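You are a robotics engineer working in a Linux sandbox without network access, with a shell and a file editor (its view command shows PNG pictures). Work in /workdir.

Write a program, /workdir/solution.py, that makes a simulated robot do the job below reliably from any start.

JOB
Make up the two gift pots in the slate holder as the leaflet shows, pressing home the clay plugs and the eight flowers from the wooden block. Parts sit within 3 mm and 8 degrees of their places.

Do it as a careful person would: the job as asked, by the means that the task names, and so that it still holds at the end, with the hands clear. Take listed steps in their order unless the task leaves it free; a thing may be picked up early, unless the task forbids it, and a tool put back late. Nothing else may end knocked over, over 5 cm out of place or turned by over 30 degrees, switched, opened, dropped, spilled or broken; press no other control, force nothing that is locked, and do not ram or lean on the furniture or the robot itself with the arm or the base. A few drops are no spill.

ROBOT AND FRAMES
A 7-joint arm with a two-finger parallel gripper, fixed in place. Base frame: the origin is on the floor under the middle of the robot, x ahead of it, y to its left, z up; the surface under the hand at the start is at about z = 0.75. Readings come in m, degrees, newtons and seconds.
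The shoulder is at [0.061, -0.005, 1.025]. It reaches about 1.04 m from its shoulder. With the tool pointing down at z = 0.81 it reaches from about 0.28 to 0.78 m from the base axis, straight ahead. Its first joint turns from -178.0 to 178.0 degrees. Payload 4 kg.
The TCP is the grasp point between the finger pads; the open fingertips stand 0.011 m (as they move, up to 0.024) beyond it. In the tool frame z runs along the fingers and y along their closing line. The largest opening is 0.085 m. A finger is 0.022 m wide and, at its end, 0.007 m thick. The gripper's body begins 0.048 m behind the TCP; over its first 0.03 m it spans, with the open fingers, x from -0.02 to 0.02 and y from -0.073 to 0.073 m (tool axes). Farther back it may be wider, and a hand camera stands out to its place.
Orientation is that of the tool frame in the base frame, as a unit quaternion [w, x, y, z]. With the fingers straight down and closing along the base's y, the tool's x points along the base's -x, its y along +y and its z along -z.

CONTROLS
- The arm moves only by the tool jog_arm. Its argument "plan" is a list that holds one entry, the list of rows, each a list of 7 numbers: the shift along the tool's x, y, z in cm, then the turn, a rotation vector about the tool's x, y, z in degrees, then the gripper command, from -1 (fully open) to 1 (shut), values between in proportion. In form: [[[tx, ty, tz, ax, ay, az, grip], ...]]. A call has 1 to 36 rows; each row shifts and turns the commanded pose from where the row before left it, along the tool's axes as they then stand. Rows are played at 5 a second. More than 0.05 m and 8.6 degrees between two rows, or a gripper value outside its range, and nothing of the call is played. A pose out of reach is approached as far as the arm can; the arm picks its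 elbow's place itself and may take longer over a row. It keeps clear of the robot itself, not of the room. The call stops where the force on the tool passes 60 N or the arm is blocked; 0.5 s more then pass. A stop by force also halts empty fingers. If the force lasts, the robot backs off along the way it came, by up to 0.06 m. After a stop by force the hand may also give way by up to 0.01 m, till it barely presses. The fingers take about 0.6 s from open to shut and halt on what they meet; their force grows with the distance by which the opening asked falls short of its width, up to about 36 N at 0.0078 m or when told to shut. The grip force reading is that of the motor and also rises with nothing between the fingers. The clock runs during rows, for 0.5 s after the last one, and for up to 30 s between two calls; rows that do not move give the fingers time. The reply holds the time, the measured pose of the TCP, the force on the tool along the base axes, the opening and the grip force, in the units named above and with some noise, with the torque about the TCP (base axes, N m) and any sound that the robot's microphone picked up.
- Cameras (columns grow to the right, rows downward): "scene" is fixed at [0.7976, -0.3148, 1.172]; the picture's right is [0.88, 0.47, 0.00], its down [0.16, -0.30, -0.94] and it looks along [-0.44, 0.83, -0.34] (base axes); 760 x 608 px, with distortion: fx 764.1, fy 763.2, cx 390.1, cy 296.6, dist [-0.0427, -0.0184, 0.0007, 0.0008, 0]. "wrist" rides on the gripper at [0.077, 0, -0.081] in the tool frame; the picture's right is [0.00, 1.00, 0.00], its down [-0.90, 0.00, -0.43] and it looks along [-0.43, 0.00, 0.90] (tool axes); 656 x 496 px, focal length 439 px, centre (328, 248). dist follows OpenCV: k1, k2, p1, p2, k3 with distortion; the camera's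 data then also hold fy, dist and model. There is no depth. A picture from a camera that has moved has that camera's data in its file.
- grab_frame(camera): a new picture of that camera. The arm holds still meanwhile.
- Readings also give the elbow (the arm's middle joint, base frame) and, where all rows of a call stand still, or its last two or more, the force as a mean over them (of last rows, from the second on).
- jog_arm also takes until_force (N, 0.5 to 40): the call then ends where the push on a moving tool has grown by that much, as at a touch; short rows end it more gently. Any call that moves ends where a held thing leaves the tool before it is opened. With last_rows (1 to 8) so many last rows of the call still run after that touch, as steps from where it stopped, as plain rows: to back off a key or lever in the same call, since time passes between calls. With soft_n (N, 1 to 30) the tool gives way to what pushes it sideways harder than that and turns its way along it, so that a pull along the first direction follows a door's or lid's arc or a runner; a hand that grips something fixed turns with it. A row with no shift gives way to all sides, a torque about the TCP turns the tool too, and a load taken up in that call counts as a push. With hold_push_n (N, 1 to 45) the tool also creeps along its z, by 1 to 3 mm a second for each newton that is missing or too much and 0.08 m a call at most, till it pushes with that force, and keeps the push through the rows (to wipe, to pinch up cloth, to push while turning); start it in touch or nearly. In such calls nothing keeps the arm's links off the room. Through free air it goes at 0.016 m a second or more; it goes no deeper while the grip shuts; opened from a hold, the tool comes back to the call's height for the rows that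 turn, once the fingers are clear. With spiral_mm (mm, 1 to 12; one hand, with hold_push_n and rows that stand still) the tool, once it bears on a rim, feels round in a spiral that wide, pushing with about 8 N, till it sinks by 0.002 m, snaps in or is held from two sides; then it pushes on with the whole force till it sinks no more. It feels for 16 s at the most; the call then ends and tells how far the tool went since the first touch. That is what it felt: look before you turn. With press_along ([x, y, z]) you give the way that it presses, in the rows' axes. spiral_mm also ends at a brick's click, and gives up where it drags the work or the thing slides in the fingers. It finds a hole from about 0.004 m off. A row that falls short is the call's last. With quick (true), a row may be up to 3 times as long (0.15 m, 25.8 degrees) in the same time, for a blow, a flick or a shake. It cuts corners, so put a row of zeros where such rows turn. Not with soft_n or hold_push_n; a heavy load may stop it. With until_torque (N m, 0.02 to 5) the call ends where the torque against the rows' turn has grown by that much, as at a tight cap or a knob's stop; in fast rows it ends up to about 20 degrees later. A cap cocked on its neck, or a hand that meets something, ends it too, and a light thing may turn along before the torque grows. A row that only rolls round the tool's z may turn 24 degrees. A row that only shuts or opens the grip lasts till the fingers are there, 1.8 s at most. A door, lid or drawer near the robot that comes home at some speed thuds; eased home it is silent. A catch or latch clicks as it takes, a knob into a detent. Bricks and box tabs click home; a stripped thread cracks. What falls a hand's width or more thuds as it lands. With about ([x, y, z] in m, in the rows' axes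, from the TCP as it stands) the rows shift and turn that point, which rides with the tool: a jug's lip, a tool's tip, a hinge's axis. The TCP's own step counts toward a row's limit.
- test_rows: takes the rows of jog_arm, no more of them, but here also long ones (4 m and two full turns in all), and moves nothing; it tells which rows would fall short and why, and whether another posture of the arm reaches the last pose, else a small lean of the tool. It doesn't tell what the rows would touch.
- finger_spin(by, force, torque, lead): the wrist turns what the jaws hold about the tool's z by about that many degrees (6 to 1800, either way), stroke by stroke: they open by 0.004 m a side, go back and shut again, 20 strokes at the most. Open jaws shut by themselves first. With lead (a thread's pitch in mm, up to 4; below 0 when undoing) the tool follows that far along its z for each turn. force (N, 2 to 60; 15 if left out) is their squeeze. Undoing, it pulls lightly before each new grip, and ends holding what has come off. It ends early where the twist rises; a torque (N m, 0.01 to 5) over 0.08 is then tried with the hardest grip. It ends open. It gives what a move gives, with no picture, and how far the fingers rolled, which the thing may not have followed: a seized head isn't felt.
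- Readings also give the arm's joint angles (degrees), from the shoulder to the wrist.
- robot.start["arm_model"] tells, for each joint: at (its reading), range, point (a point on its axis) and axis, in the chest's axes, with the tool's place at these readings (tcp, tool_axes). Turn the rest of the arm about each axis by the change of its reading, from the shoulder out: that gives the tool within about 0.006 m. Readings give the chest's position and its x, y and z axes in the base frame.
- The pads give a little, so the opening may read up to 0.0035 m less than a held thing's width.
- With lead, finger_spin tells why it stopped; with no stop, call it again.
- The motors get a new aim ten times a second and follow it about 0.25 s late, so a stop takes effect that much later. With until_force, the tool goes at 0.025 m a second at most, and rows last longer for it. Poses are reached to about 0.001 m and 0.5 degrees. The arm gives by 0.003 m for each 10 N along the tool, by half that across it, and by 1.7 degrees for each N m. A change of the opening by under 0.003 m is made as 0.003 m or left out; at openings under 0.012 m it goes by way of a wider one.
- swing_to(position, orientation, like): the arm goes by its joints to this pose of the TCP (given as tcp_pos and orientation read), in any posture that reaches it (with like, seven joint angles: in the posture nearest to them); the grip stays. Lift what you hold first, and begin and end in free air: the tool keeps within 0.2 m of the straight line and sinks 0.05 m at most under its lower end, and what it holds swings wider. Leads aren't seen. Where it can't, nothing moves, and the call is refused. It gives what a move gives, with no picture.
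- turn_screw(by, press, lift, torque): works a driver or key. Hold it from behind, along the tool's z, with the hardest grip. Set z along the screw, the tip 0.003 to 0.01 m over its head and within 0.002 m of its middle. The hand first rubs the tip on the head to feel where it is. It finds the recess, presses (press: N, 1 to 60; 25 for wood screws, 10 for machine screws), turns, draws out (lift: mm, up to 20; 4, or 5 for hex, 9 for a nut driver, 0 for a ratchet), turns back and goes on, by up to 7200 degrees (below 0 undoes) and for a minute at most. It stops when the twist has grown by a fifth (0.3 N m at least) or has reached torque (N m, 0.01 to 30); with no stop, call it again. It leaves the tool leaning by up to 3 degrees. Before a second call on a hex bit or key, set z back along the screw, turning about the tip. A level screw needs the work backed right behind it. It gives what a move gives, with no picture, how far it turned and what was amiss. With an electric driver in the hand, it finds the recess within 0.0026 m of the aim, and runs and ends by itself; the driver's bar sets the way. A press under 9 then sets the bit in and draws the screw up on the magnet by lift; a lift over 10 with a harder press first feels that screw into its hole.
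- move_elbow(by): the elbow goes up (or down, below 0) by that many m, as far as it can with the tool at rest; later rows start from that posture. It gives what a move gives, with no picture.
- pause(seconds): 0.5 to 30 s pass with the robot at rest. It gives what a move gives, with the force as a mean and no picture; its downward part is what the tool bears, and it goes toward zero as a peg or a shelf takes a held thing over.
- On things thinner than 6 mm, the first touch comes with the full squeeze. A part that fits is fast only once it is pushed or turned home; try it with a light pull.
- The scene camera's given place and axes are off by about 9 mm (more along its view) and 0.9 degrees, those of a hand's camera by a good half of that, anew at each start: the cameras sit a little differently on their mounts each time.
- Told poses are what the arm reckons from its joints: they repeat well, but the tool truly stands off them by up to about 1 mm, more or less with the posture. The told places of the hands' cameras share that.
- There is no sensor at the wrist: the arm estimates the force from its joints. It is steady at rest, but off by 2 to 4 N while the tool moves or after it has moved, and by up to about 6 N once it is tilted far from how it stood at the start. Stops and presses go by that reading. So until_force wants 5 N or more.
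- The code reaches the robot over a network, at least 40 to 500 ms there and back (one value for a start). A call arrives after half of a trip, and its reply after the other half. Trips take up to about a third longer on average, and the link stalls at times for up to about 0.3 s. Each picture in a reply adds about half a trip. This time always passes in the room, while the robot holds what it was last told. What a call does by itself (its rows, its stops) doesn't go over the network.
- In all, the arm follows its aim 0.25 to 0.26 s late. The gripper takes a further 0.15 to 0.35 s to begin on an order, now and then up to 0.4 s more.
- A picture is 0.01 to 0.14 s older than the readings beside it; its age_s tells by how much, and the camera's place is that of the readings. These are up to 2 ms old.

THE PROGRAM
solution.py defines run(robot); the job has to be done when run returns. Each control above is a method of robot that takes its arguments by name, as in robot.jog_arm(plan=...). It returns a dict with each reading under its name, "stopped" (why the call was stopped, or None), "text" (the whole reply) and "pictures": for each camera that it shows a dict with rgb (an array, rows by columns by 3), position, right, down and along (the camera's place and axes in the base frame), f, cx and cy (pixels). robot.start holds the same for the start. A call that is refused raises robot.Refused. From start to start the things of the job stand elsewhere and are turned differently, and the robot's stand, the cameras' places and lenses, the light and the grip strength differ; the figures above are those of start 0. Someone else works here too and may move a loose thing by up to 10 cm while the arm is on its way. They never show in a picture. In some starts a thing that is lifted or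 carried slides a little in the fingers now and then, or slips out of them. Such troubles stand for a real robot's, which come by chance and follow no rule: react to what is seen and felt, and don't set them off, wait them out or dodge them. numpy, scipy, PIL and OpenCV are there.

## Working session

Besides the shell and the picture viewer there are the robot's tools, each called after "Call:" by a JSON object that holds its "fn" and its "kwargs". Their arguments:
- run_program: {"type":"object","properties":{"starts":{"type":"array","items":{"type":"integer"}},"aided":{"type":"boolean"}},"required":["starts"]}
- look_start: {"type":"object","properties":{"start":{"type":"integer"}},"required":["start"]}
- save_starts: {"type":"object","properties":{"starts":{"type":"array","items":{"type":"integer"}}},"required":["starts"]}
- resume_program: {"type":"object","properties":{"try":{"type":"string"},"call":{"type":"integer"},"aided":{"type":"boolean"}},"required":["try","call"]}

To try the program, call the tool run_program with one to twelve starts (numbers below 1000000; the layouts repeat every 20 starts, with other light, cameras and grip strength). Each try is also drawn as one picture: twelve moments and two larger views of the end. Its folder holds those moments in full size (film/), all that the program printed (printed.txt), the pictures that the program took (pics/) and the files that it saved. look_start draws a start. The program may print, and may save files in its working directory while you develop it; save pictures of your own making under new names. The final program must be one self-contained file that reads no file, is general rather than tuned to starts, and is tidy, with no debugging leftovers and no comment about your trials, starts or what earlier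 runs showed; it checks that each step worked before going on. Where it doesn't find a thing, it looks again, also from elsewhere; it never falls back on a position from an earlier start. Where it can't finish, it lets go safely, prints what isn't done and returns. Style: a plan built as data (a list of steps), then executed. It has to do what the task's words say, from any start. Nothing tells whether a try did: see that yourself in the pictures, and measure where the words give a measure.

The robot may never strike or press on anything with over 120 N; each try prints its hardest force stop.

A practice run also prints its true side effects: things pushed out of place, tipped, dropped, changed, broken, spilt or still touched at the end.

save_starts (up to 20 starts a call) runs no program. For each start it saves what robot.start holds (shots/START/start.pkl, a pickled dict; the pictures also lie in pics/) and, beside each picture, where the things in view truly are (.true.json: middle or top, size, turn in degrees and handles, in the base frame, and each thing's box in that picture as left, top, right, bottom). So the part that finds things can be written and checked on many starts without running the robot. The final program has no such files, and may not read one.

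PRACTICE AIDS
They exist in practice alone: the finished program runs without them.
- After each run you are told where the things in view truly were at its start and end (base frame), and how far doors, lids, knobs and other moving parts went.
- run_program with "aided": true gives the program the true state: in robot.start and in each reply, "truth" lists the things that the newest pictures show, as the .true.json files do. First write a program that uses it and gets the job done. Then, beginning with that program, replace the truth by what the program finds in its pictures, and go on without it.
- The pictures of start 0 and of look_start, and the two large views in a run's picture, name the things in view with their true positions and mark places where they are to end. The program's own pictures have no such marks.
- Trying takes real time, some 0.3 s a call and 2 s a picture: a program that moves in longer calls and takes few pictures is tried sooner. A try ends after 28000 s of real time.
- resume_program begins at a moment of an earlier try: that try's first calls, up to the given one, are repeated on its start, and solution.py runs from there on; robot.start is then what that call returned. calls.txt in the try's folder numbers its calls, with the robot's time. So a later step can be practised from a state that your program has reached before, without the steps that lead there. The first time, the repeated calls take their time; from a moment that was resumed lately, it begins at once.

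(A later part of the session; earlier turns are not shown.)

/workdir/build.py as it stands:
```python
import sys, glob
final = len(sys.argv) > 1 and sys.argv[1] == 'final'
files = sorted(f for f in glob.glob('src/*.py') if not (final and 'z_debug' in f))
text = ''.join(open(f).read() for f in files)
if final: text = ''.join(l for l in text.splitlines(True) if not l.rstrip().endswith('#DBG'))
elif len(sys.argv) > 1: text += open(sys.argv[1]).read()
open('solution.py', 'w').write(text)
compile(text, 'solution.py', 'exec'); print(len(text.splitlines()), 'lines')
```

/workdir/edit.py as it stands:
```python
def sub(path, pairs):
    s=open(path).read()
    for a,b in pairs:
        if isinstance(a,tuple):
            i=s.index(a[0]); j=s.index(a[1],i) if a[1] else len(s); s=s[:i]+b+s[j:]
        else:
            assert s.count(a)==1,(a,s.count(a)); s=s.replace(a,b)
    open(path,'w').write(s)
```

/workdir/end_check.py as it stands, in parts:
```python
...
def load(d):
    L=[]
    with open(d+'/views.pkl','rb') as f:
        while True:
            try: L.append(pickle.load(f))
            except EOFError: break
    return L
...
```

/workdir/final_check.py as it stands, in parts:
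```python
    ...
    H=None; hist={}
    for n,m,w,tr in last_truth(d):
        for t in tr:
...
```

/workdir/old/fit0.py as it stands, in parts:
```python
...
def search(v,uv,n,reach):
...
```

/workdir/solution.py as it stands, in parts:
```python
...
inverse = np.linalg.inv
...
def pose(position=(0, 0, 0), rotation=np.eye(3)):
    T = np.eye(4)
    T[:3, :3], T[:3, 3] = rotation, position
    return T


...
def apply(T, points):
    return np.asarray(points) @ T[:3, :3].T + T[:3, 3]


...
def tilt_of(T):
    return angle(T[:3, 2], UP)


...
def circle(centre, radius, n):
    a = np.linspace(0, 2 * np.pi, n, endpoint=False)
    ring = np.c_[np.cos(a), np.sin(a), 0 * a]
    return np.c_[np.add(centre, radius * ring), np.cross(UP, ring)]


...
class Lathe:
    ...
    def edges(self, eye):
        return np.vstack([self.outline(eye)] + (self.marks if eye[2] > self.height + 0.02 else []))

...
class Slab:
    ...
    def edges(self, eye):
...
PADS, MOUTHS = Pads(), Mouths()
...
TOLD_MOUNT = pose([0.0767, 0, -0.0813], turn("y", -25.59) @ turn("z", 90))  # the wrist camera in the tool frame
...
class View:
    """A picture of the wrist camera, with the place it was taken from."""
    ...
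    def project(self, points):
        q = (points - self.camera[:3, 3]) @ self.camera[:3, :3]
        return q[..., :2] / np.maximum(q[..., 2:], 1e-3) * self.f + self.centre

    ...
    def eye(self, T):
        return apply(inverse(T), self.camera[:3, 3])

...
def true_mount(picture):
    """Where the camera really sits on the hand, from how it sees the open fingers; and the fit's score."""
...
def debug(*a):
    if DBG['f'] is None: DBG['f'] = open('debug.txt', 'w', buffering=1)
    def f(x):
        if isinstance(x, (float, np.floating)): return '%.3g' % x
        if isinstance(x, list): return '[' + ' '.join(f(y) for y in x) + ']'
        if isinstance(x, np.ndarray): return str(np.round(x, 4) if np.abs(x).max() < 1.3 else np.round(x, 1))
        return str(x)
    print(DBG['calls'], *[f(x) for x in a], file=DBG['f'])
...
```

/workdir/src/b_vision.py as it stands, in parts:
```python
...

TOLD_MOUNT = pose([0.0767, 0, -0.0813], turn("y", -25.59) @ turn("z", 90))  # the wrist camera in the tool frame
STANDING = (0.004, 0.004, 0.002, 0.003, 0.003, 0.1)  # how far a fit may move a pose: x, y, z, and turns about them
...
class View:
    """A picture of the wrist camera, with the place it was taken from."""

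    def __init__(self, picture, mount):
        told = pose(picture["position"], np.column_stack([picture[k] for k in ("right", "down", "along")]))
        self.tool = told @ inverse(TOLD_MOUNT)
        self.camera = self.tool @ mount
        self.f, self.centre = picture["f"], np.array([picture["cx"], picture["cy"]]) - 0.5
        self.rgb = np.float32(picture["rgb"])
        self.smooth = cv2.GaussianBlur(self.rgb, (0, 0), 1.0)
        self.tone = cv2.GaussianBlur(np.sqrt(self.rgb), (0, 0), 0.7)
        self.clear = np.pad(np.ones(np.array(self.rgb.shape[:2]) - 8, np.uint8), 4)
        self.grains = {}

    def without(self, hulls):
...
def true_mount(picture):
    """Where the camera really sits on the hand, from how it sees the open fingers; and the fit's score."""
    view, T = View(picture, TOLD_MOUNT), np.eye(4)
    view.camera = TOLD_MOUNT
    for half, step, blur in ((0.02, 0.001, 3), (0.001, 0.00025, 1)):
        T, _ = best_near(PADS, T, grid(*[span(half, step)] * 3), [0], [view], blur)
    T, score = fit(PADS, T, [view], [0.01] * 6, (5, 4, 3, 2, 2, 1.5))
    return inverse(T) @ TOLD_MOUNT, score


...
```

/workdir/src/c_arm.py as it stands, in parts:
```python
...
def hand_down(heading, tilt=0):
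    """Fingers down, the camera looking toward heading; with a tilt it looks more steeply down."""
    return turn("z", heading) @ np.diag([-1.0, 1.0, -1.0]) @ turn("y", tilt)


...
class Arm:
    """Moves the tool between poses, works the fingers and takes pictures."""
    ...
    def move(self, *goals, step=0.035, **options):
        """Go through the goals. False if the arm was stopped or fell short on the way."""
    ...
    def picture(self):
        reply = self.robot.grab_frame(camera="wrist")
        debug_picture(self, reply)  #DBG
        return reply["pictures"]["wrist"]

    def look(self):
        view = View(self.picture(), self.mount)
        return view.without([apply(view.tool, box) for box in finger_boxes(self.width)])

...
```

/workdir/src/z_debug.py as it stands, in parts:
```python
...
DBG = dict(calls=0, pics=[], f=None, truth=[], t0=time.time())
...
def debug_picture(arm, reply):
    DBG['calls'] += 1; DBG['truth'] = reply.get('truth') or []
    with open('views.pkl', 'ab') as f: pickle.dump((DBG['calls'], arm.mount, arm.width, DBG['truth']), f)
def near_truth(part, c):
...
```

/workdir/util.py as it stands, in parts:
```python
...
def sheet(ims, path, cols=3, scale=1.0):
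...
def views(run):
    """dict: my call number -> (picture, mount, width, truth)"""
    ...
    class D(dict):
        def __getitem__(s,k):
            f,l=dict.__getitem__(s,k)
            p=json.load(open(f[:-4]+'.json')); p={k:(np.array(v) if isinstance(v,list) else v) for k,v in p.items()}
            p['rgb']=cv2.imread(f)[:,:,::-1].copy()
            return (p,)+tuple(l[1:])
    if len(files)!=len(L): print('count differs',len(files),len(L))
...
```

```bash
cd /workdir && for d in runs/045_* runs/039_*; do echo "$d $(grep -h ' mount \|true up \[' $d/debug.txt | cut -d' ' -f2- | tr '\n' ' ') z: $(grep -h 'fit slate\|fit flower block' $d/debug.txt | grep err | sed 's/.*err \[\([^]]*\)\].*/\1/' | awk '{s+=$3;n++}END{printf "%.1f", s/n}')"; done; cat runs/045_start138/pics/000_wrist.json; cat runs/045_start137/pics/000_wrist.json
```

```text
runs/045_start130 mount 0.955 [-0.0031 -0.0011 -0.0036] true up [-0.0077  0.0559  0.    ]  z: -0.6
runs/045_start131 mount 0.958 [ 0.0026  0.0009 -0.0046] true up [-0.1027 -0.2116  0.    ]  z: -0.2
runs/045_start132 mount 0.908 [ 0.0015 -0.0068  0.0024] true up [-0.0288 -0.1728  0.    ]  z: -1.8
runs/045_start133 mount 0.92 [-0.0043  0.0003  0.008 ] true up [ 0.1176 -0.359   0.    ]  z: -1.3
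runs/045_start134 mount 0.935 [ 0.0013 -0.0002 -0.0022] true up [-0.0397 -0.0381  0.    ]  z: -0.6
runs/045_start135 mount 0.931 [0.0001 0.0015 0.0037] true up [ 0.1062 -0.167   0.    ]  z: -0.8
runs/045_start136 mount 0.934 [ 0.0029 -0.0006 -0.0004] true up [0.0767 0.1232 0.    ]  z: -0.4
runs/045_start137 mount 0.948 [ 0.0029 -0.0005 -0.0037] true up [ 0.037  -0.2616  0.    ]  z: -0.9
runs/045_start138 mount 0.921 [ 0.0065  0.0007 -0.0102] true up [0.1151 0.5668 0.    ]  z: -5.1
runs/045_start139 mount 0.935 [ 0.0044  0.0041 -0.0035] true up [ 0.0833 -0.1013  0.    ]  z: -0.6
runs/045_start140 mount 0.947 [ 0.0016 -0.0008 -0.0086] true up [ 0.1375 -0.484   0.    ]  z: -1.3
runs/045_start141 mount 0.952 [-0.0033 -0.0031  0.0112] true up [ 0.0228 -0.1496  0.    ]  z: -0.7
runs/039_start107 mount 0.897 [-0.0008  0.0006  0.002 ] true up [ 0.0126 -0.4214  0.    ]  z: -1.5
runs/039_start111 mount 0.929 [-0.0016  0.0022 -0.0039] true up [-0.0563 -0.3155  0.    ]  z: -1.4
runs/039_start112 mount 0.967 [-0.0065  0.0018 -0.0015] true up [ 0.0276 -0.2707  0.    ]  z: -2.1
runs/039_start113 mount 0.937 [-0.0009 -0.0029 -0.0021] true up [-0.0293 -0.1926  0.    ]  z: -1.1
runs/039_start114 mount 0.954 [-0.0002 -0.0031  0.0027] true up [ 0.0405 -0.3476  0.    ]  z: -1.5
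runs/039_start115 mount 0.923 [ 0.0004  0.0018 -0.013 ] true up [ 0.1607 -0.0057  0.    ]  z: -1.5
runs/039_start116 mount 0.921 [ 0.0009 -0.0001 -0.003 ] true up [ 0.0553 -0.2203  0.    ]  z: -1.5
runs/039_start117 mount 0.941 [0.0013 0.0004 0.0033] true up [-0.0008 -0.1095  0.    ]  z: -1.2
runs/039_start118 mount 0.947 [-0.0034  0.     -0.0026] true up [-0.0578 -0.2547  0.    ]  z: -1.0
runs/039_start119 mount 0.939 [-0.0015 -0.0017  0.0018] true up [-0.026  -0.1574  0.    ]  z: -1.7
{"position": [0.0444, 0.3564, 1.1923], "right": [-0.0014, 1.0, 0.0018], "down": [0.9019, 0.0005, 0.4319], "along": [0.4319, 0.0023, -0.9019], "f": 438.8, "cx": 328.0, "cy": 248.0, "age_s": 0.048}{"position": [0.3808, 0.0452, 1.191], "right": [0.0002, 1.0, -0.0008], "down": [0.9021, 0.0001, 0.4314], "along": [0.4314, -0.0008, -0.9021], "f": 438.8, "cx": 328.0, "cy": 248.0, "age_s": 0.02}
```

```bash
cd /workdir && cat > t_mount.py <<'EOF'
import sys,glob
import solution as S
from util import *
from solution import *
ims=[]
for run in ('045_start138','045_start137'):
    f=f'runs/{run}/pics/000_wrist.png'; p=json.load(open(f[:-4]+'.json')); p['rgb']=cv2.imread(f)[:,:,::-1].copy()
    m,sc=true_mount(p); print(run,sc,(m-TOLD_MOUNT)[:3,3]*1000,Rotation.from_matrix(m[:3,:3]@TOLD_MOUNT[:3,:3].T).as_rotvec(degrees=True))
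    v=View(p,m); k=3; im=cv2.resize(np.uint8(np.clip(np.sqrt(p['rgb']/255.)*300,0,255)),None,fx=k,fy=k,interpolation=cv2.INTER_CUBIC)
    for u in v.project(apply(v.tool,PADS.edges(None)[:,:3])): cv2.circle(im,tuple(np.int32((u+0.5)*k)),1,(255,0,0),-1)
    ims+= [im[280*k:,:200*k],im[280*k:,-200*k:]]
sheet(ims,'v/a.png',2,1)
EOF
python3 t_mount.py; head -5 runs/045_start138/debug.txt | cut -c1-200
```

```text
045_start138 0.9206096711547974 [  6.5137   0.7471 -10.2262] [0.2634 0.2832 0.2473]
045_start137 0.9481019574205201 [ 2.8844 -0.4805 -3.6943] [ 0.2261 -0.1526 -0.308 ]
0   jog 0 [ 120.3  356.6 1114.5] F [0 0 0] w 85.3 g 0 J3 -0.6 J7 99.7
0 ===== look over the bench
0 mount 0.921 [ 0.0065  0.0007 -0.0102]
1   jog 4 [ 119.8  356.3 1160.3] F [-1.5 -0.1 -1.6] w 85.3 g 0 J3 -13.6 J7 97.9
1 choose [0.4294 0.3603 1.2029] roll 15.7 lean 25 gap 1 cost 0.498
```

View /workdir/v/a.png

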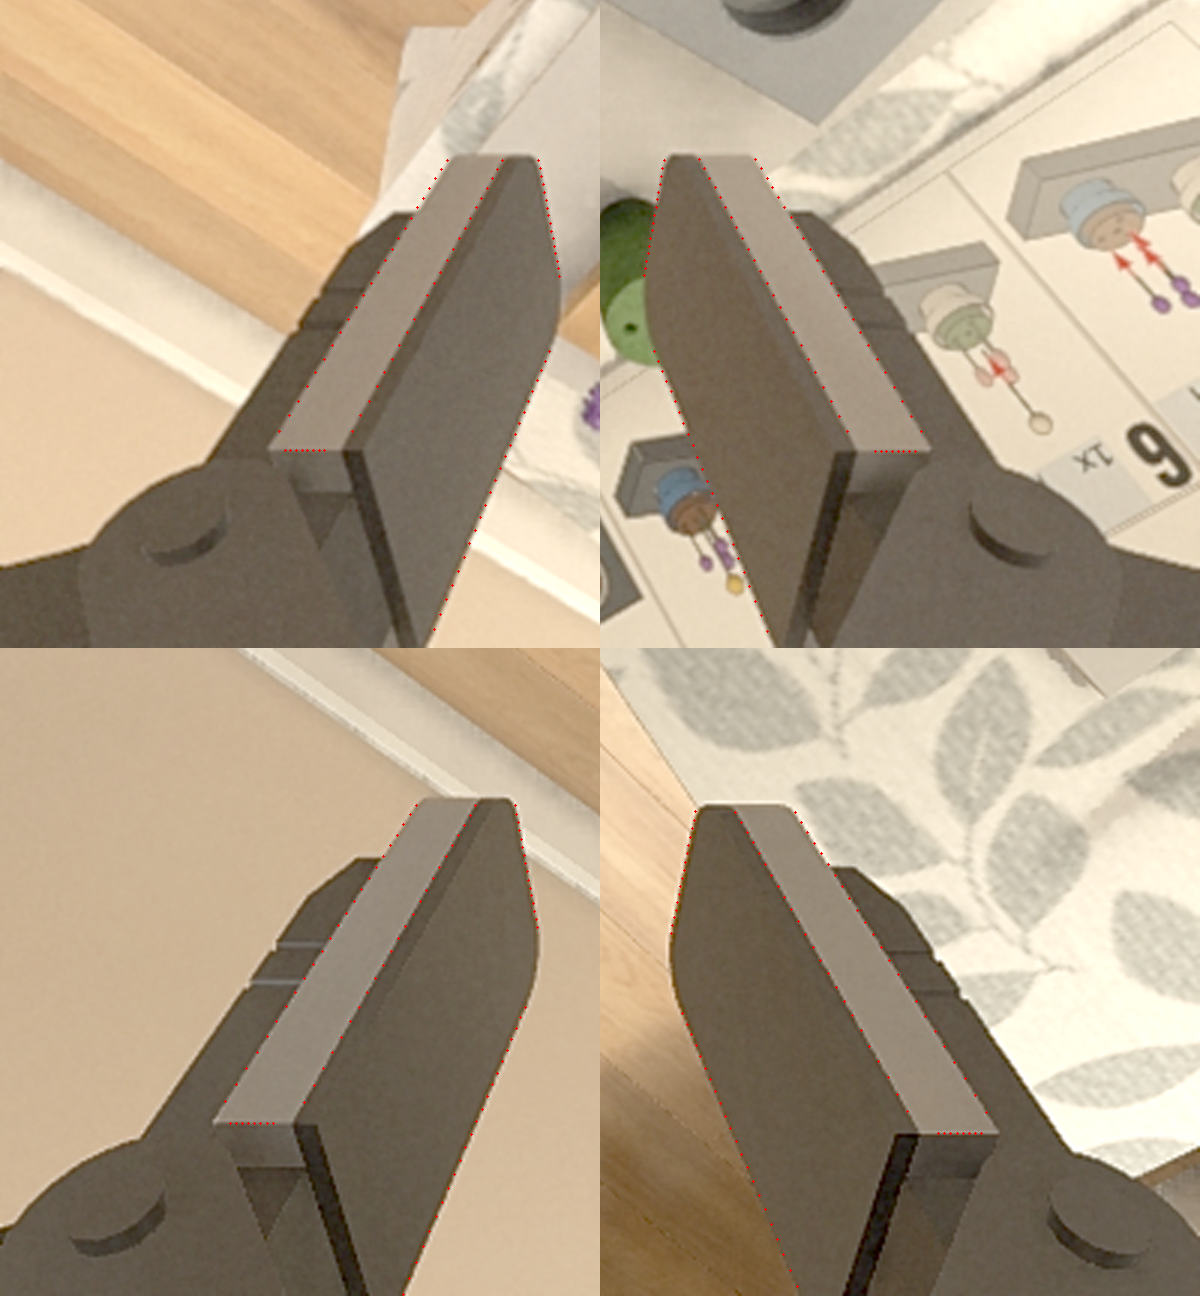

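```bash
cd /workdir && cat > t_told.py <<'EOF'
import sys,glob,re,json
import numpy as np
from solution import *
def vec(s): return np.array([float(x) for x in re.search(r'\[(.*?)\]',s).group(1).split()])
for d in sorted(glob.glob('runs/045_*')+glob.glob('runs/039_*')):
    p=json.load(open(d+'/pics/000_wrist.json')); tcp=vec(open(d+'/debug.txt').readline())/1000
    told=pose(p["position"], np.column_stack([p[k] for k in ("right", "down", "along")])); tool=told@inverse(TOLD_MOUNT)
    print(d[5:],p['f'],np.round((tool[:3,3]-tcp)*1000,1), np.round(180-tilt_of(tool),2))
EOF
python3 t_told.py
```

```text
039_start107 438.8 [-1.  -0.6 -0.2] 0.13
039_start111 438.8 [-0.5 -0.7  0. ] 0.08
039_start112 438.8 [ 0.3  0.3 -0.1] 0.12
039_start113 438.8 [-0.   0.6 -0.1] 0.1
039_start114 438.8 [-1.1 -0.1 -0. ] 0.13
039_start115 438.8 [ 0.1  0.4 -0.4] 0.25
039_start116 438.8 [-0.2  0.7 -0. ] 0.1
039_start117 438.8 [ 0.  -0.4 -0. ] 0.11
039_start118 438.8 [-1.  -0.4 -0.3] 0.13
039_start119 438.8 [ 0.5  0.6 -0.1] 0.1
045_start130 438.8 [-0.1 -0.6 -0.1] 0.18
045_start131 438.8 [-1.  -0.2 -0.2] 0.24
045_start132 438.8 [-1.1 -0.4 -0.1] 0.15
045_start133 438.8 [-0.9  0.1 -0.2] 0.22
045_start134 438.8 [-0.3  1.  -0.1] 0.11
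045_start135 438.8 [-0.2  0.4 -0.4] 0.17
045_start136 438.8 [-0.7 -0.6 -0. ] 0.11
045_start137 438.8 [-0.6  0.7 -0.2] 0.05
045_start138 438.8 [ 0.8  0.1 -3.5] 0.11
045_start139 438.8 [-0.9  0.3 -0.1] 0.17
045_start140 438.8 [-1.   0.1 -0.1] 0.06
045_start141 438.8 [-0.6 -0.7 -0.3] 0.11
```

```bash
cd /workdir && cat > t_told.py <<'EOF'
import sys,glob,re,json
import numpy as np
from solution import *
from util import *
def vec(s): return np.array([float(x) for x in re.search(r'\[(.*?)\]',s).group(1).split()])
for d in sorted(glob.glob('runs/045_*')+glob.glob('runs/039_*')):
    V=views(d[5:]); jog={int(l.split()[0]):vec(l)/1000 for l in open(d+'/debug.txt') if l.split()[1]=='jog'}; E=[]
    for n in sorted(V)[:25]:
        p=json.load(open(dict.__getitem__(V,n)[0][:-4]+'.json'))
        if n-1 not in jog: continue
        told=pose(p["position"], np.column_stack([p[k] for k in ("right", "down", "along")])); tool=told@inverse(TOLD_MOUNT)
        E.append(apply(inverse(tool),jog[n-1])*1000)
    print(d[5:],np.mean(E,0).round(2),np.std(E,0).round(2))
EOF
python3 t_told.py
```

```text
039_start107 [ 0.07 -0.37 -0.07] [0.34 0.26 0.18]
039_start111 [ 0.35 -0.17 -0.05] [0.32 0.33 0.18]
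039_start112 [-0.78 -0.59 -0.19] [0.36 0.34 0.24]
039_start113 [-0.72  0.39 -0.1 ] [0.37 0.3  0.22]
039_start114 [ 0.21  0.14 -0.13] [0.22 0.35 0.2 ]
039_start115 [-0.45  0.29 -0.29] [0.4  0.24 0.2 ]
039_start116 [-0.88  0.25 -0.19] [0.38 0.41 0.2 ]
039_start117 [ 0.09 -0.31 -0.06] [0.33 0.27 0.21]
039_start118 [0.36 0.1  0.02] [0.29 0.38 0.26]
039_start119 [-0.8   0.22 -0.22] [0.47 0.43 0.24]
045_start130 [ 0.08 -0.25 -0.04] [0.26 0.26 0.17]
045_start131 [-0.24  0.68  0.  ] [0.33 0.3  0.17]
045_start132 [ 0.2   0.43 -0.05] [0.32 0.36 0.23]
045_start133 [ 0.15  0.23 -0.2 ] [0.25 0.4  0.15]
045_start134 [-0.69  0.26 -0.16] [0.28 0.25 0.19]
045_start135 [-0.55  0.27 -0.06] [0.35 0.23 0.18]
045_start136 [ 0.22 -0.07 -0.12] [0.21 0.3  0.2 ]
045_start137 [-0.63  0.27 -0.08] [0.25 0.24 0.18]
045_start138 [ 1.41  0.4  -3.75] [0.25 0.24 0.18]
045_start139 [-0.13  0.35 -0.07] [0.31 0.35 0.19]
045_start140 [-0.11  0.59 -0.04] [0.32 0.37 0.18]
045_start141 [ 0.23 -0.19  0.06] [0.36 0.45 0.23]
```

```bash
cd /workdir && cat > exp.py <<'EOF'

def run(robot):
    arm = Arm(robot)
    def show(r):
        p = r['pictures']['wrist']; w, x, y, z = r['orientation']
        T = pose(r['tcp_pos'], Rotation.from_quat([x, y, z, w]).as_matrix())
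        told = pose(p["position"], np.column_stack([p[k] for k in ("right", "down", "along")]))
        M = inverse(T) @ told
        print(np.round((M - TOLD_MOUNT)[:3, 3] * 1000, 2), np.round(Rotation.from_matrix(M[:3, :3] @ TOLD_MOUNT[:3, :3].T).as_rotvec(degrees=True), 2), np.round((T - arm.at)[:3, 3] * 1000, 1), r['orientation'])
    show(robot.start)
    for h, t in ((20, 0), (70, 20), (-30, 25)):
        arm.move(pose([0.45, 0.15, 1.15], hand_down(h, t)))
        show(robot.grab_frame(camera='wrist')); show(robot.grab_frame(camera='wrist'))
EOF
python3 build.py exp.py
```

```text
1557 lines
```

Call:
{"fn": "run_program", "kwargs": {"starts": [138,116], "aided": true}}

```text
start 138: the program crashed; ended at 5 s after 2 calls; force stops 0; side effects: none; picture: runs/046_start138/film.png
truly, at the start (base frame, m): slate pot holder middle [0.237, 0.515, 0.774], turned -122.0 degrees; white gift pot middle [0.006, 0.483, 0.786], turned -145.0 degrees; blue gift pot middle [0.165, 0.667, 0.786], turned -50.0 degrees; green clay plug middle [0.398, 0.526, 0.788], turned -104.0 degrees; wired bunny tail middle [0.39, 0.243, 0.801], turned -41.0 degrees; wired bunny tail middle [0.468, 0.241, 0.801], turned -41.0 degrees; wired bunny tail middle [0.456, 0.318, 0.801], turned -41.0 degrees; wired cotton boll middle [0.532, 0.316, 0.815], turned -41.0 degrees; brown clay plug middle [0.248, 0.372, 0.788], turned 17.0 degrees; wired statice sprig middle [0.435, 0.204, 0.798], turned -41.0 degrees; wired statice sprig middle [0.423, 0.281, 0.798], turned -41.0 degrees; wired statice sprig middle [0.501, 0.279, 0.798], turned -41.0 degrees; wired straw flower middle [0.487, 0.356, 0.814], turned -41.0 degrees; grey project board middle [0.273,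 0.444, 0.754], turned -41.0 degrees
truly, at the end (base frame, m): slate pot holder middle [0.237, 0.515, 0.774], turned -122.0 degrees; white gift pot middle [0.006, 0.483, 0.786], turned -145.0 degrees; blue gift pot middle [0.165, 0.667, 0.786], turned -50.0 degrees; green clay plug middle [0.398, 0.526, 0.788], turned -104.0 degrees; wired bunny tail middle [0.39, 0.243, 0.801], turned -41.0 degrees; wired bunny tail middle [0.468, 0.241, 0.801], turned -41.0 degrees; wired bunny tail middle [0.456, 0.318, 0.801], turned -41.0 degrees; wired cotton boll middle [0.532, 0.316, 0.815], turned -41.0 degrees; brown clay plug middle [0.248, 0.372, 0.788], turned 17.0 degrees; wired statice sprig middle [0.435, 0.204, 0.798], turned -41.0 degrees; wired statice sprig middle [0.423, 0.281, 0.798], turned -41.0 degrees; wired statice sprig middle [0.501, 0.279, 0.798], turned -41.0 degrees; wired straw flower middle [0.487, 0.356, 0.814], turned -41.0 degrees; flower block middle [0.461, 0.28, 0.771], turned -41.0 degrees
[-0.8 -0.2  3.5] [-0.1   0.   -0.08] [0. 0. 0.] [0.0, 0.0, 1.0, 0.0]
Traceback (most recent call last):
  File "solution.py", line 1557, in run
    show(robot.grab_frame(camera='wrist')); show(robot.grab_frame(camera='wrist'))
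    ~~~~^^^^^^^^^^^^^^^^^^^^^^^^^^^^^^^^^^
  File "solution.py", line 1549, in show
    p = r['pictures']['wrist']; w, x, y, z = r['orientation']
                                             ~^^^^^^^^^^^^^^^
KeyError: 'orientation'

start 116: the program crashed; ended at 2 s after 2 calls; force stops 0; side effects: none; picture: runs/046_start116/film.png
truly, at the start (base frame, m): slate pot holder middle [0.313, 0.464, 0.774], turned -42.0 degrees; white gift pot middle [0.308, 0.616, 0.786], turned -47.0 degrees; blue gift pot middle [0.062, 0.703, 0.786], turned -88.0 degrees; green clay plug middle [0.266, 0.375, 0.788], turned -137.0 degrees; wired bunny tail middle [0.4, 0.231, 0.801], turned -42.0 degrees; wired bunny tail middle [0.478, 0.228, 0.801], turned -42.0 degrees; wired bunny tail middle [0.467, 0.305, 0.801], turned -42.0 degrees; wired cotton boll middle [0.545, 0.301, 0.815], turned -42.0 degrees; brown clay plug middle [0.126, 0.45, 0.788], turned -96.0 degrees; wired statice sprig middle [0.444, 0.191, 0.798], turned -42.0 degrees; wired statice sprig middle [0.433, 0.268, 0.798], turned -42.0 degrees; wired statice sprig middle [0.511, 0.265, 0.798], turned -42.0 degrees; wired straw flower middle [0.498, 0.342, 0.814], turned -42.0 degrees; flower block middle [0.472, 0.266, 0.771], turned -42.0 degrees; grey project board middle [0.286, 0.434, 0.754], turned -42.0 degrees; gift pot pair leaflet middle [0.554, 0.594, 0.883], turned -44.0 degrees
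truly, at the end (base frame, m): slate pot holder middle [0.313, 0.464, 0.774], turned -42.0 degrees; white gift pot middle [0.308, 0.616, 0.786], turned -47.0 degrees; blue gift pot middle [0.062, 0.703, 0.786], turned -88.0 degrees; green clay plug middle [0.266, 0.375, 0.788], turned -137.0 degrees; wired bunny tail middle [0.4, 0.231, 0.801], turned -42.0 degrees; wired bunny tail middle [0.478, 0.228, 0.801], turned -42.0 degrees; wired bunny tail middle [0.467, 0.305, 0.801], turned -42.0 degrees; wired cotton boll middle [0.545, 0.301, 0.815], turned -42.0 degrees; brown clay plug middle [0.126, 0.45, 0.788], turned -96.0 degrees; wired statice sprig middle [0.444, 0.191, 0.798], turned -42.0 degrees; wired statice sprig middle [0.433, 0.268, 0.798], turned -42.0 degrees; wired statice sprig middle [0.511, 0.265, 0.798], turned -42.0 degrees; wired straw flower middle [0.498, 0.342, 0.814], turned -42.0 degrees; flower block middle [0.472, 0.266, 0.771], turned -42.0 degrees
[ 0.1  0.6 -0.1] [-0.06  0.08 -0.02] [0. 0. 0.] [0.0, 0.0, 1.0, 0.0]
Traceback (most recent call last):
  File "solution.py", line 1557, in run
    show(robot.grab_frame(camera='wrist')); show(robot.grab_frame(camera='wrist'))
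    ~~~~^^^^^^^^^^^^^^^^^^^^^^^^^^^^^^^^^^
  File "solution.py", line 1549, in show
    p = r['pictures']['wrist']; w, x, y, z = r['orientation']
                                             ~^^^^^^^^^^^^^^^
KeyError: 'orientation'
```

```bash
cd /workdir && python3 build.py && cat > t_told.py <<'EOF'
import sys,glob,re,json
import numpy as np
from solution import *
from util import *
def vec(s): return np.array([float(x) for x in re.search(r'\[(.*?)\]',s).group(1).split()])
for d in sorted(glob.glob('runs/045_*')+glob.glob('runs/039_start11[26]')):
    V=views(d[5:]); jog={int(l.split()[0]):vec(l)/1000 for l in open(d+'/debug.txt') if l.split()[1]=='jog'}; A=[];B=[]
    files={n:dict.__getitem__(V,n)[0] for n in V}; files[1]=d+'/pics/000_wrist.png'
    for n in sorted(files):
        p=json.load(open(files[n][:-4]+'.json'))
        if n-1 not in jog: continue
        told=pose(p["position"], np.column_stack([p[k] for k in ("right", "down", "along")])); tool=told@inverse(TOLD_MOUNT)
        A.append(np.c_[tool[:3,:3],np.eye(3)]); B.append((jog[n-1]-tool[:3,3])*1000)
    out=[]
    for cols in ([0,1,2],[3,4,5],[0,1,2,3,4]):
        M=np.vstack(A)[:,cols]; b=np.concatenate(B); x=np.linalg.lstsq(M,b,rcond=None)[0]; r=(b-M@x).reshape(-1,3)
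        out.append('%s res %s'%(x.round(1),r.std(0).round(2)))
    print(d[5:],len(B),' | '.join(out),'start',B[0].round(1))
EOF
python3 t_told.py
```

```text
1544 lines
039_start112 80 [-0.9 -0.5 -0.2] res [0.25 0.34 0.22] | [-1.1 -0.3  0.1] res [0.24 0.27 0.24] | [-0.5 -0.1 -0.2 -0.7 -0.1] res [0.17 0.16 0.21] start [-0.3 -0.3  0.1]
039_start116 75 [-0.8  0.3 -0.2] res [0.34 0.29 0.16] | [-0.4 -0.9  0.1] res [0.21 0.2  0.17] | [-0.3 -0.  -0.1 -0.3 -0.7] res [0.15 0.16 0.16] start [ 0.2 -0.7  0. ]
045_start130 86 [ 0.  -0.3 -0. ] res [0.3  0.23 0.16] | [-0.3  0.3  0. ] res [0.24 0.19 0.16] | [-0.3  0.  -0.  -0.2  0.6] res [0.16 0.15 0.16] start [0.1 0.6 0.1]
045_start131 84 [-0.1  0.6  0. ] res [0.24 0.31 0.17] | [ 0.5 -0.5 -0. ] res [0.21 0.21 0.17] | [-0.3  0.1  0.   0.6 -0.3] res [0.15 0.17 0.17] start [1.  0.2 0.2]
045_start132 90 [ 0.2  0.2 -0.1] res [0.35 0.29 0.19] | [0.5 0.2 0.2] res [0.26 0.2  0.18] | [-0.4 -0.  -0.2  0.7  0.4] res [0.17 0.15 0.16] start [1.1 0.4 0.1]
045_start133 92 [ 0.2  0.  -0.2] res [0.24 0.33 0.19] | [ 0.4 -0.1  0.2] res [0.19 0.26 0.18] | [-0.3 -0.1 -0.2  0.7 -0.1] res [0.15 0.19 0.16] start [ 0.9 -0.1  0.2]
045_start134 83 [-0.7  0.3 -0.1] res [0.28 0.27 0.2 ] | [-0.4 -0.7  0.1] res [0.22 0.23 0.2 ] | [-0.3 -0.1 -0.1 -0.1 -0.6] res [0.17 0.17 0.2 ] start [ 0.3 -1.   0.1]
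045_start135 89 [-0.5  0.3 -0.1] res [0.26 0.21 0.18] | [-0.5 -0.3  0.1] res [0.19 0.24 0.18] | [-0.3 -0.1 -0.1 -0.3 -0.4] res [0.15 0.16 0.18] start [ 0.2 -0.4  0.4]
045_start136 83 [ 0.1 -0.1 -0.1] res [0.29 0.23 0.15] | [0.2 0.3 0.1] res [0.23 0.2  0.15] | [-0.3 -0.  -0.1  0.3  0.5] res [0.15 0.15 0.14] start [0.7 0.6 0. ]
045_start137 84 [-0.6  0.3 -0. ] res [0.24 0.24 0.22] | [ 0.2 -0.7  0. ] res [0.25 0.18 0.23] | [-0.3 -0.  -0.   0.3 -0.4] res [0.18 0.15 0.22] start [ 0.6 -0.7  0.2]
045_start138 23 [ 1.4  0.4 -3.7] res [0.23 0.24 0.17] | [0.8 0.4 3.8] res [0.53 0.72 0.2 ] | [ 1.3  0.  -3.7  0.5 -0.1] res [0.16 0.16 0.17] start [-0.8 -0.1  3.5]
045_start139 84 [-0.1  0.3 -0.1] res [0.26 0.29 0.22] | [ 0.1 -0.4  0.1] res [0.21 0.27 0.23] | [-0.4 -0.1 -0.1  0.4 -0.5] res [0.16 0.17 0.22] start [ 0.9 -0.3  0.1]
045_start140 78 [ 0.   0.6 -0. ] res [0.23 0.33 0.18] | [ 0.6 -0.4  0. ] res [0.19 0.19 0.18] | [-0.3  0.  -0.1  0.7 -0.2] res [0.16 0.15 0.17] start [ 1.  -0.1  0.1]
045_start141 90 [ 0.2 -0.3 -0. ] res [0.34 0.28 0.19] | [0.  0.6 0. ] res [0.21 0.23 0.19] | [-0.3 -0.  -0.   0.2  0.7] res [0.16 0.17 0.19] start [0.6 0.7 0.3]
```

```bash
cd /workdir && python3 - <<'EOF'
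from edit import sub
sub('src/b_vision.py', [
('''    """A picture of the wrist camera, with the place it was taken from."""

    def __init__(self, picture, mount):
        told = pose(picture["position"], np.column_stack([picture[k] for k in ("right", "down", "along")]))
        self.tool = told @ inverse(TOLD_MOUNT)
''', '''    """A picture of the wrist camera, taken with the TCP at this place and the camera on this mount."""

    def __init__(self, picture, tcp, mount):
        axes = np.column_stack([picture[k] for k in ("right", "down", "along")])
        self.tool = pose(tcp, axes @ TOLD_MOUNT[:3, :3].T)
'''),
("view, T = View(picture, TOLD_MOUNT), np.eye(4)", "view, T = View(picture, (0, 0, 0), TOLD_MOUNT), np.eye(4)"),
("pose([0.0767, 0, -0.0813]", "pose([0.077, 0, -0.081]"),
])
sub('src/c_arm.py', [("View(self.picture(), self.mount)", "View(self.picture(), self.at[:3, 3], self.mount)")])
sub('src/z_debug.py', [("pickle.dump((DBG['calls'], arm.mount, arm.width, DBG['truth']), f)", "pickle.dump((DBG['calls'], arm.mount, arm.width, DBG['truth'], arm.at[:3, 3]), f)")])
sub('util.py', [("return (p,)+tuple(l[1:])", """T=np.eye(4); T[:3,3]=p['position']; T[:3,:3]=np.column_stack([p[k] for k in ('right','down','along')])
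            c,s_=np.cos(np.radians(-25.59)),np.sin(np.radians(-25.59)); R=T[:3,:3]@(np.array([[c,0,s_],[0,1,0],[-s_,0,c]])@np.array([[0,-1,0],[1,0,0],[0,0,1]])).T
            p['tcp']=l[4] if len(l)>4 else p['position']-R@[0.0767,0,-0.0813]
            return (p,)+tuple(l[1:4])""")])
EOF
sed -i 's/for n,m,w,tr in last_truth(d)/for n,m,w,tr,*_ in last_truth(d)/' final_check.py
awk '/===== straw flower/{c++} c>=1 && c<=2' runs/045_start133/debug.txt | cut -c1-175 | grep -v "direct" | head -60
```

```text
278 ===== straw flower into the brown plug, middle
279   jog 529 [368.4 102.8 989.1] F [0.1 0.7 -2.3] w 39.9 g 0 J3 39.2 J7 2.7
279 choose [ 0.5488 -0.1179  0.8684] roll -1.44 lean 0.000115 gap 0.0634 cost 0.051
280   jog 532 [ 548.1 -118.2  959.1] F [-0.3 -0.3 0.3] w 39.9 g 0 J3 46.8 J7 20.5
281 fit flower block [ 0.4738 -0.1481  0.7699] yaw 89.8 tilt 0.1 score 0.879 err [-1.2 -1.1 -1.1] -0.179 0
282   jog 534 [ 548.4 -118.1  918.2] F [0.9 1.4 -0.3] w 39.9 g 0 J3 44.8 J7 22.1
283   jog 538 [ 548.4 -117.4  868.8] F [0.8 0.6 2.3] w 39.9 g 0 J3 43.6 J7 25.5
283 centre 0.655
284   jog 539 [ 548.2 -118.7  869. ] F [0.7 2.3 0.3] w 39.9 g 0.1 J3 43.5 J7 25.6
284 centre -0.652
285   jog 540 [ 548.6 -117.9  869.1] F [0.4 1.6 1.3] w 39.9 g 0.1 J3 43.5 J7 25.5
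285 centre 0.225
286   jog 542 [ 548.8 -117.5  869.2] F [-0.2 1.2 0.4] w 20.3 g 13.2 J3 43.6 J7 25.3
287   jog 544 [ 548.6 -117.5  881.4] F [-0.1 1.5 -2.9] w 20.3 g 12.7 J3 44 J7 24.6
288 hold straw flower [0.8 0.4 105] change [0 0 0] 0.000115 truth in hand [0.8 0.6 54.4] mine [0.5 0.2 54.7] tilt 1
288 unmoved flower block 0.898 [-0.1181  0.4319  0.1689]
289   jog 546 [ 548.6 -117.6  896.7] F [0 0.5 -2] w 20.3 g 13.4 J3 44.5 J7 23.7
290 hold straw flower [0.8 0.4 105] change [0 0 0] 0.000115 truth in hand [0.7 0.4 54.7] mine [0.5 0.2 54.7] tilt 2
290 choose [0.3931 0.0023 0.9213] roll 0.978 lean 0.000115 gap 0.0131 cost 0.0168
290 choose [0.5181 0.0273 1.    ] roll -2.04 lean 0.000115 gap 0.136 cost 0.703
291   jog 549 [ 521.2   12.4 1003.8] F [-0.3 0.9 -0.1] w 15 g 0.1 J3 45.4 J7 16 heard: thud stopped in row 10: the held thing left the tool; the commanded pose is now the meas
291 SETBACK the straw flower slipped out of the fingers
292   jog 550 [ 521.4   12.5 1003.8] F [-0.9 -0.3 -0.4] w 35.3 g 0.1 J3 45.3 J7 16.1
293   jog 552 [ 521.4   12.5 1003.8] F [-0.8 -0.3 -0.5] w 35.3 g 0 J3 45.3 J7 16.1
293 ===== straw flower into the brown plug, middle
294   jog 553 [ 521.6   12.4 1003.8] F [0.8 1.4 2.8] w 35.3 g 0 J3 39.2 J7 13.4 out of reach, approached as far as the arm can: row 1
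294 choose [0.3587 0.0019 1.0029] roll -0.364 lean 25 gap 0.0861 cost 0.00941
295   jog 556 [ 358.3    2.5 1003.2] F [2.2 1.7 -0.7] w 35.3 g 0 J3 23 J7 -21.5
296 fit brown plug [0.3947 0.0018 0.8037] yaw 46.4 tilt 0.0 score 0.928 err [0.7 -0.2 1.7] 1.37 0
296 head 0
296 choose [ 0.4399 -0.139   1.0529] roll 5.1 lean 25 gap 0.177 cost 0.0532
297   jog 560 [ 439.5 -139.9 1053.1] F [3.1 2.6 -1.3] w 35.3 g 0.1 J3 50.7 J7 1.9
298 fit flower block [ 0.4748 -0.1481  0.7699] yaw 89.8 tilt 0.1 score 0.905 err [-0.2 -1.1 -1.1] 0.834 0
298 rack []
298 choose [0.486  0.0124 1.0529] roll -1.67 lean 25 gap 0.166 cost 0.042
299   jog 563 [ 485.3   12.8 1052.3] F [1.5 -0.2 0.1] w 35.3 g 0 J3 37.4 J7 -3.1
300 find straw flower [0.699 0]
301   jog 566 [ 485.3   12.8 1052.2] F [1.5 -0.2 0.1] w 42 g 0.1 J3 37.4 J7 -3.1
301 choose [ 0.5581 -0.0615  0.7839] roll 28 lean 0.000115 gap 0.00247 cost 7.15
302   jog 569 [558.  -61.  853.8] F [2.5 -0.3 1.9] w 42 g 0.1 J3 30.1 J7 47.5
303 fit straw flower [ 0.5209 -0.075   0.7654] yaw 20.7 tilt 84.0 score 0.701 err [-0.1 -0 0.4] 16.7 84
304   jog 571 [557.3 -61.4 834.6] F [-0.1 1.6 1] w 42 g 0.1 J3 29.3 J7 47.9
305   jog 574 [557.4 -61.6 783.1] F [-0.4 0.8 2] w 42 g 0.1 J3 26.1 J7 50.2
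305 centre -0.327
306   jog 577 [557.5 -61.5 783.4] F [-0.4 0.8 1.9] w 19.9 g 12.7 J3 26.1 J7 50.2
307   jog 578 [557.9 -61.9 803. ] F [1.1 0.8 -1.7] w 19.9 g 12.1 J3 27 J7 49.2
307 choose [ 0.5071 -0.2736  0.842 ] roll -58.8 lean 59.1 gap 0.0508 cost 5.09
307 choose [ 0.4767 -0.2561  0.9529] roll 1.57 lean 25 gap 0.107 cost 0.14
308   jog 583 [ 476.8 -255.6  954. ] F [1.5 2.5 -2.6] w 19.6 g 12.7 J3 45.7 J7 32.8
309 hold straw flower [-89.3 -0.5 23.1] change [0 0 0] 0.000115 truth in hand [-39.5 0.5 18.2] mine [-39.1 -0.2 17.9] tilt 60
309 swivel -84.1 0 [ 0.5056 -0.2726  0.8419] [ 0.5055 -0.2826  0.8419] [ 0.5057 -0.2464  0.8573] 59.1
310   jog 588 [ 505.6 -282.7  861.2] F [4 1.1 -1.1] w 19.6 g 12.6 J3 86.7 J7 -45.4
311   jog 590 [ 505.8 -282.5  842.7] F [3.7 1.8 0.3] w 19.6 g 12.3 J3 85.4 J7 -45.6
312   jog 594 [ 505.7 -246.   857.8] F [0.2 -0.2 -0.7] w 18.9 g 10.2 J3 66.9 J7 -20.4
312 hold straw flower [1.2 -0.2 104] change [90.5 0.3 80.8] 84.7 truth in hand [-4.1 53.5 -63.3] mine [0.7 -0.1 53.4] tilt 60
313   jog 595 [ 505.8 -246.4  877. ] F [1.8 -0.1 -1] w 18.9 g 10.1 J3 67.8 J7 -21.6
313 choose [0.3937 0.0025 0.9214] roll -44.1 lean 0.000115 gap 0.0118 cost 0.344
313 choose [0.4937 0.0525 1.    ] roll -50.5 lean 0.000115 gap 0.119 cost 0.866
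314   jog 600 [492.7  53.2 998.8] F [0.6 -0.6 0.2] w 18.9 g 10.3 J3 72.2 J7 -19.2
315 hold straw flower [1.2 -0.2 104] change [0 0 0] 0.000115 truth in hand [1.3 -15 52.8] mine [0.7 -0.1 53.4] tilt 21
```

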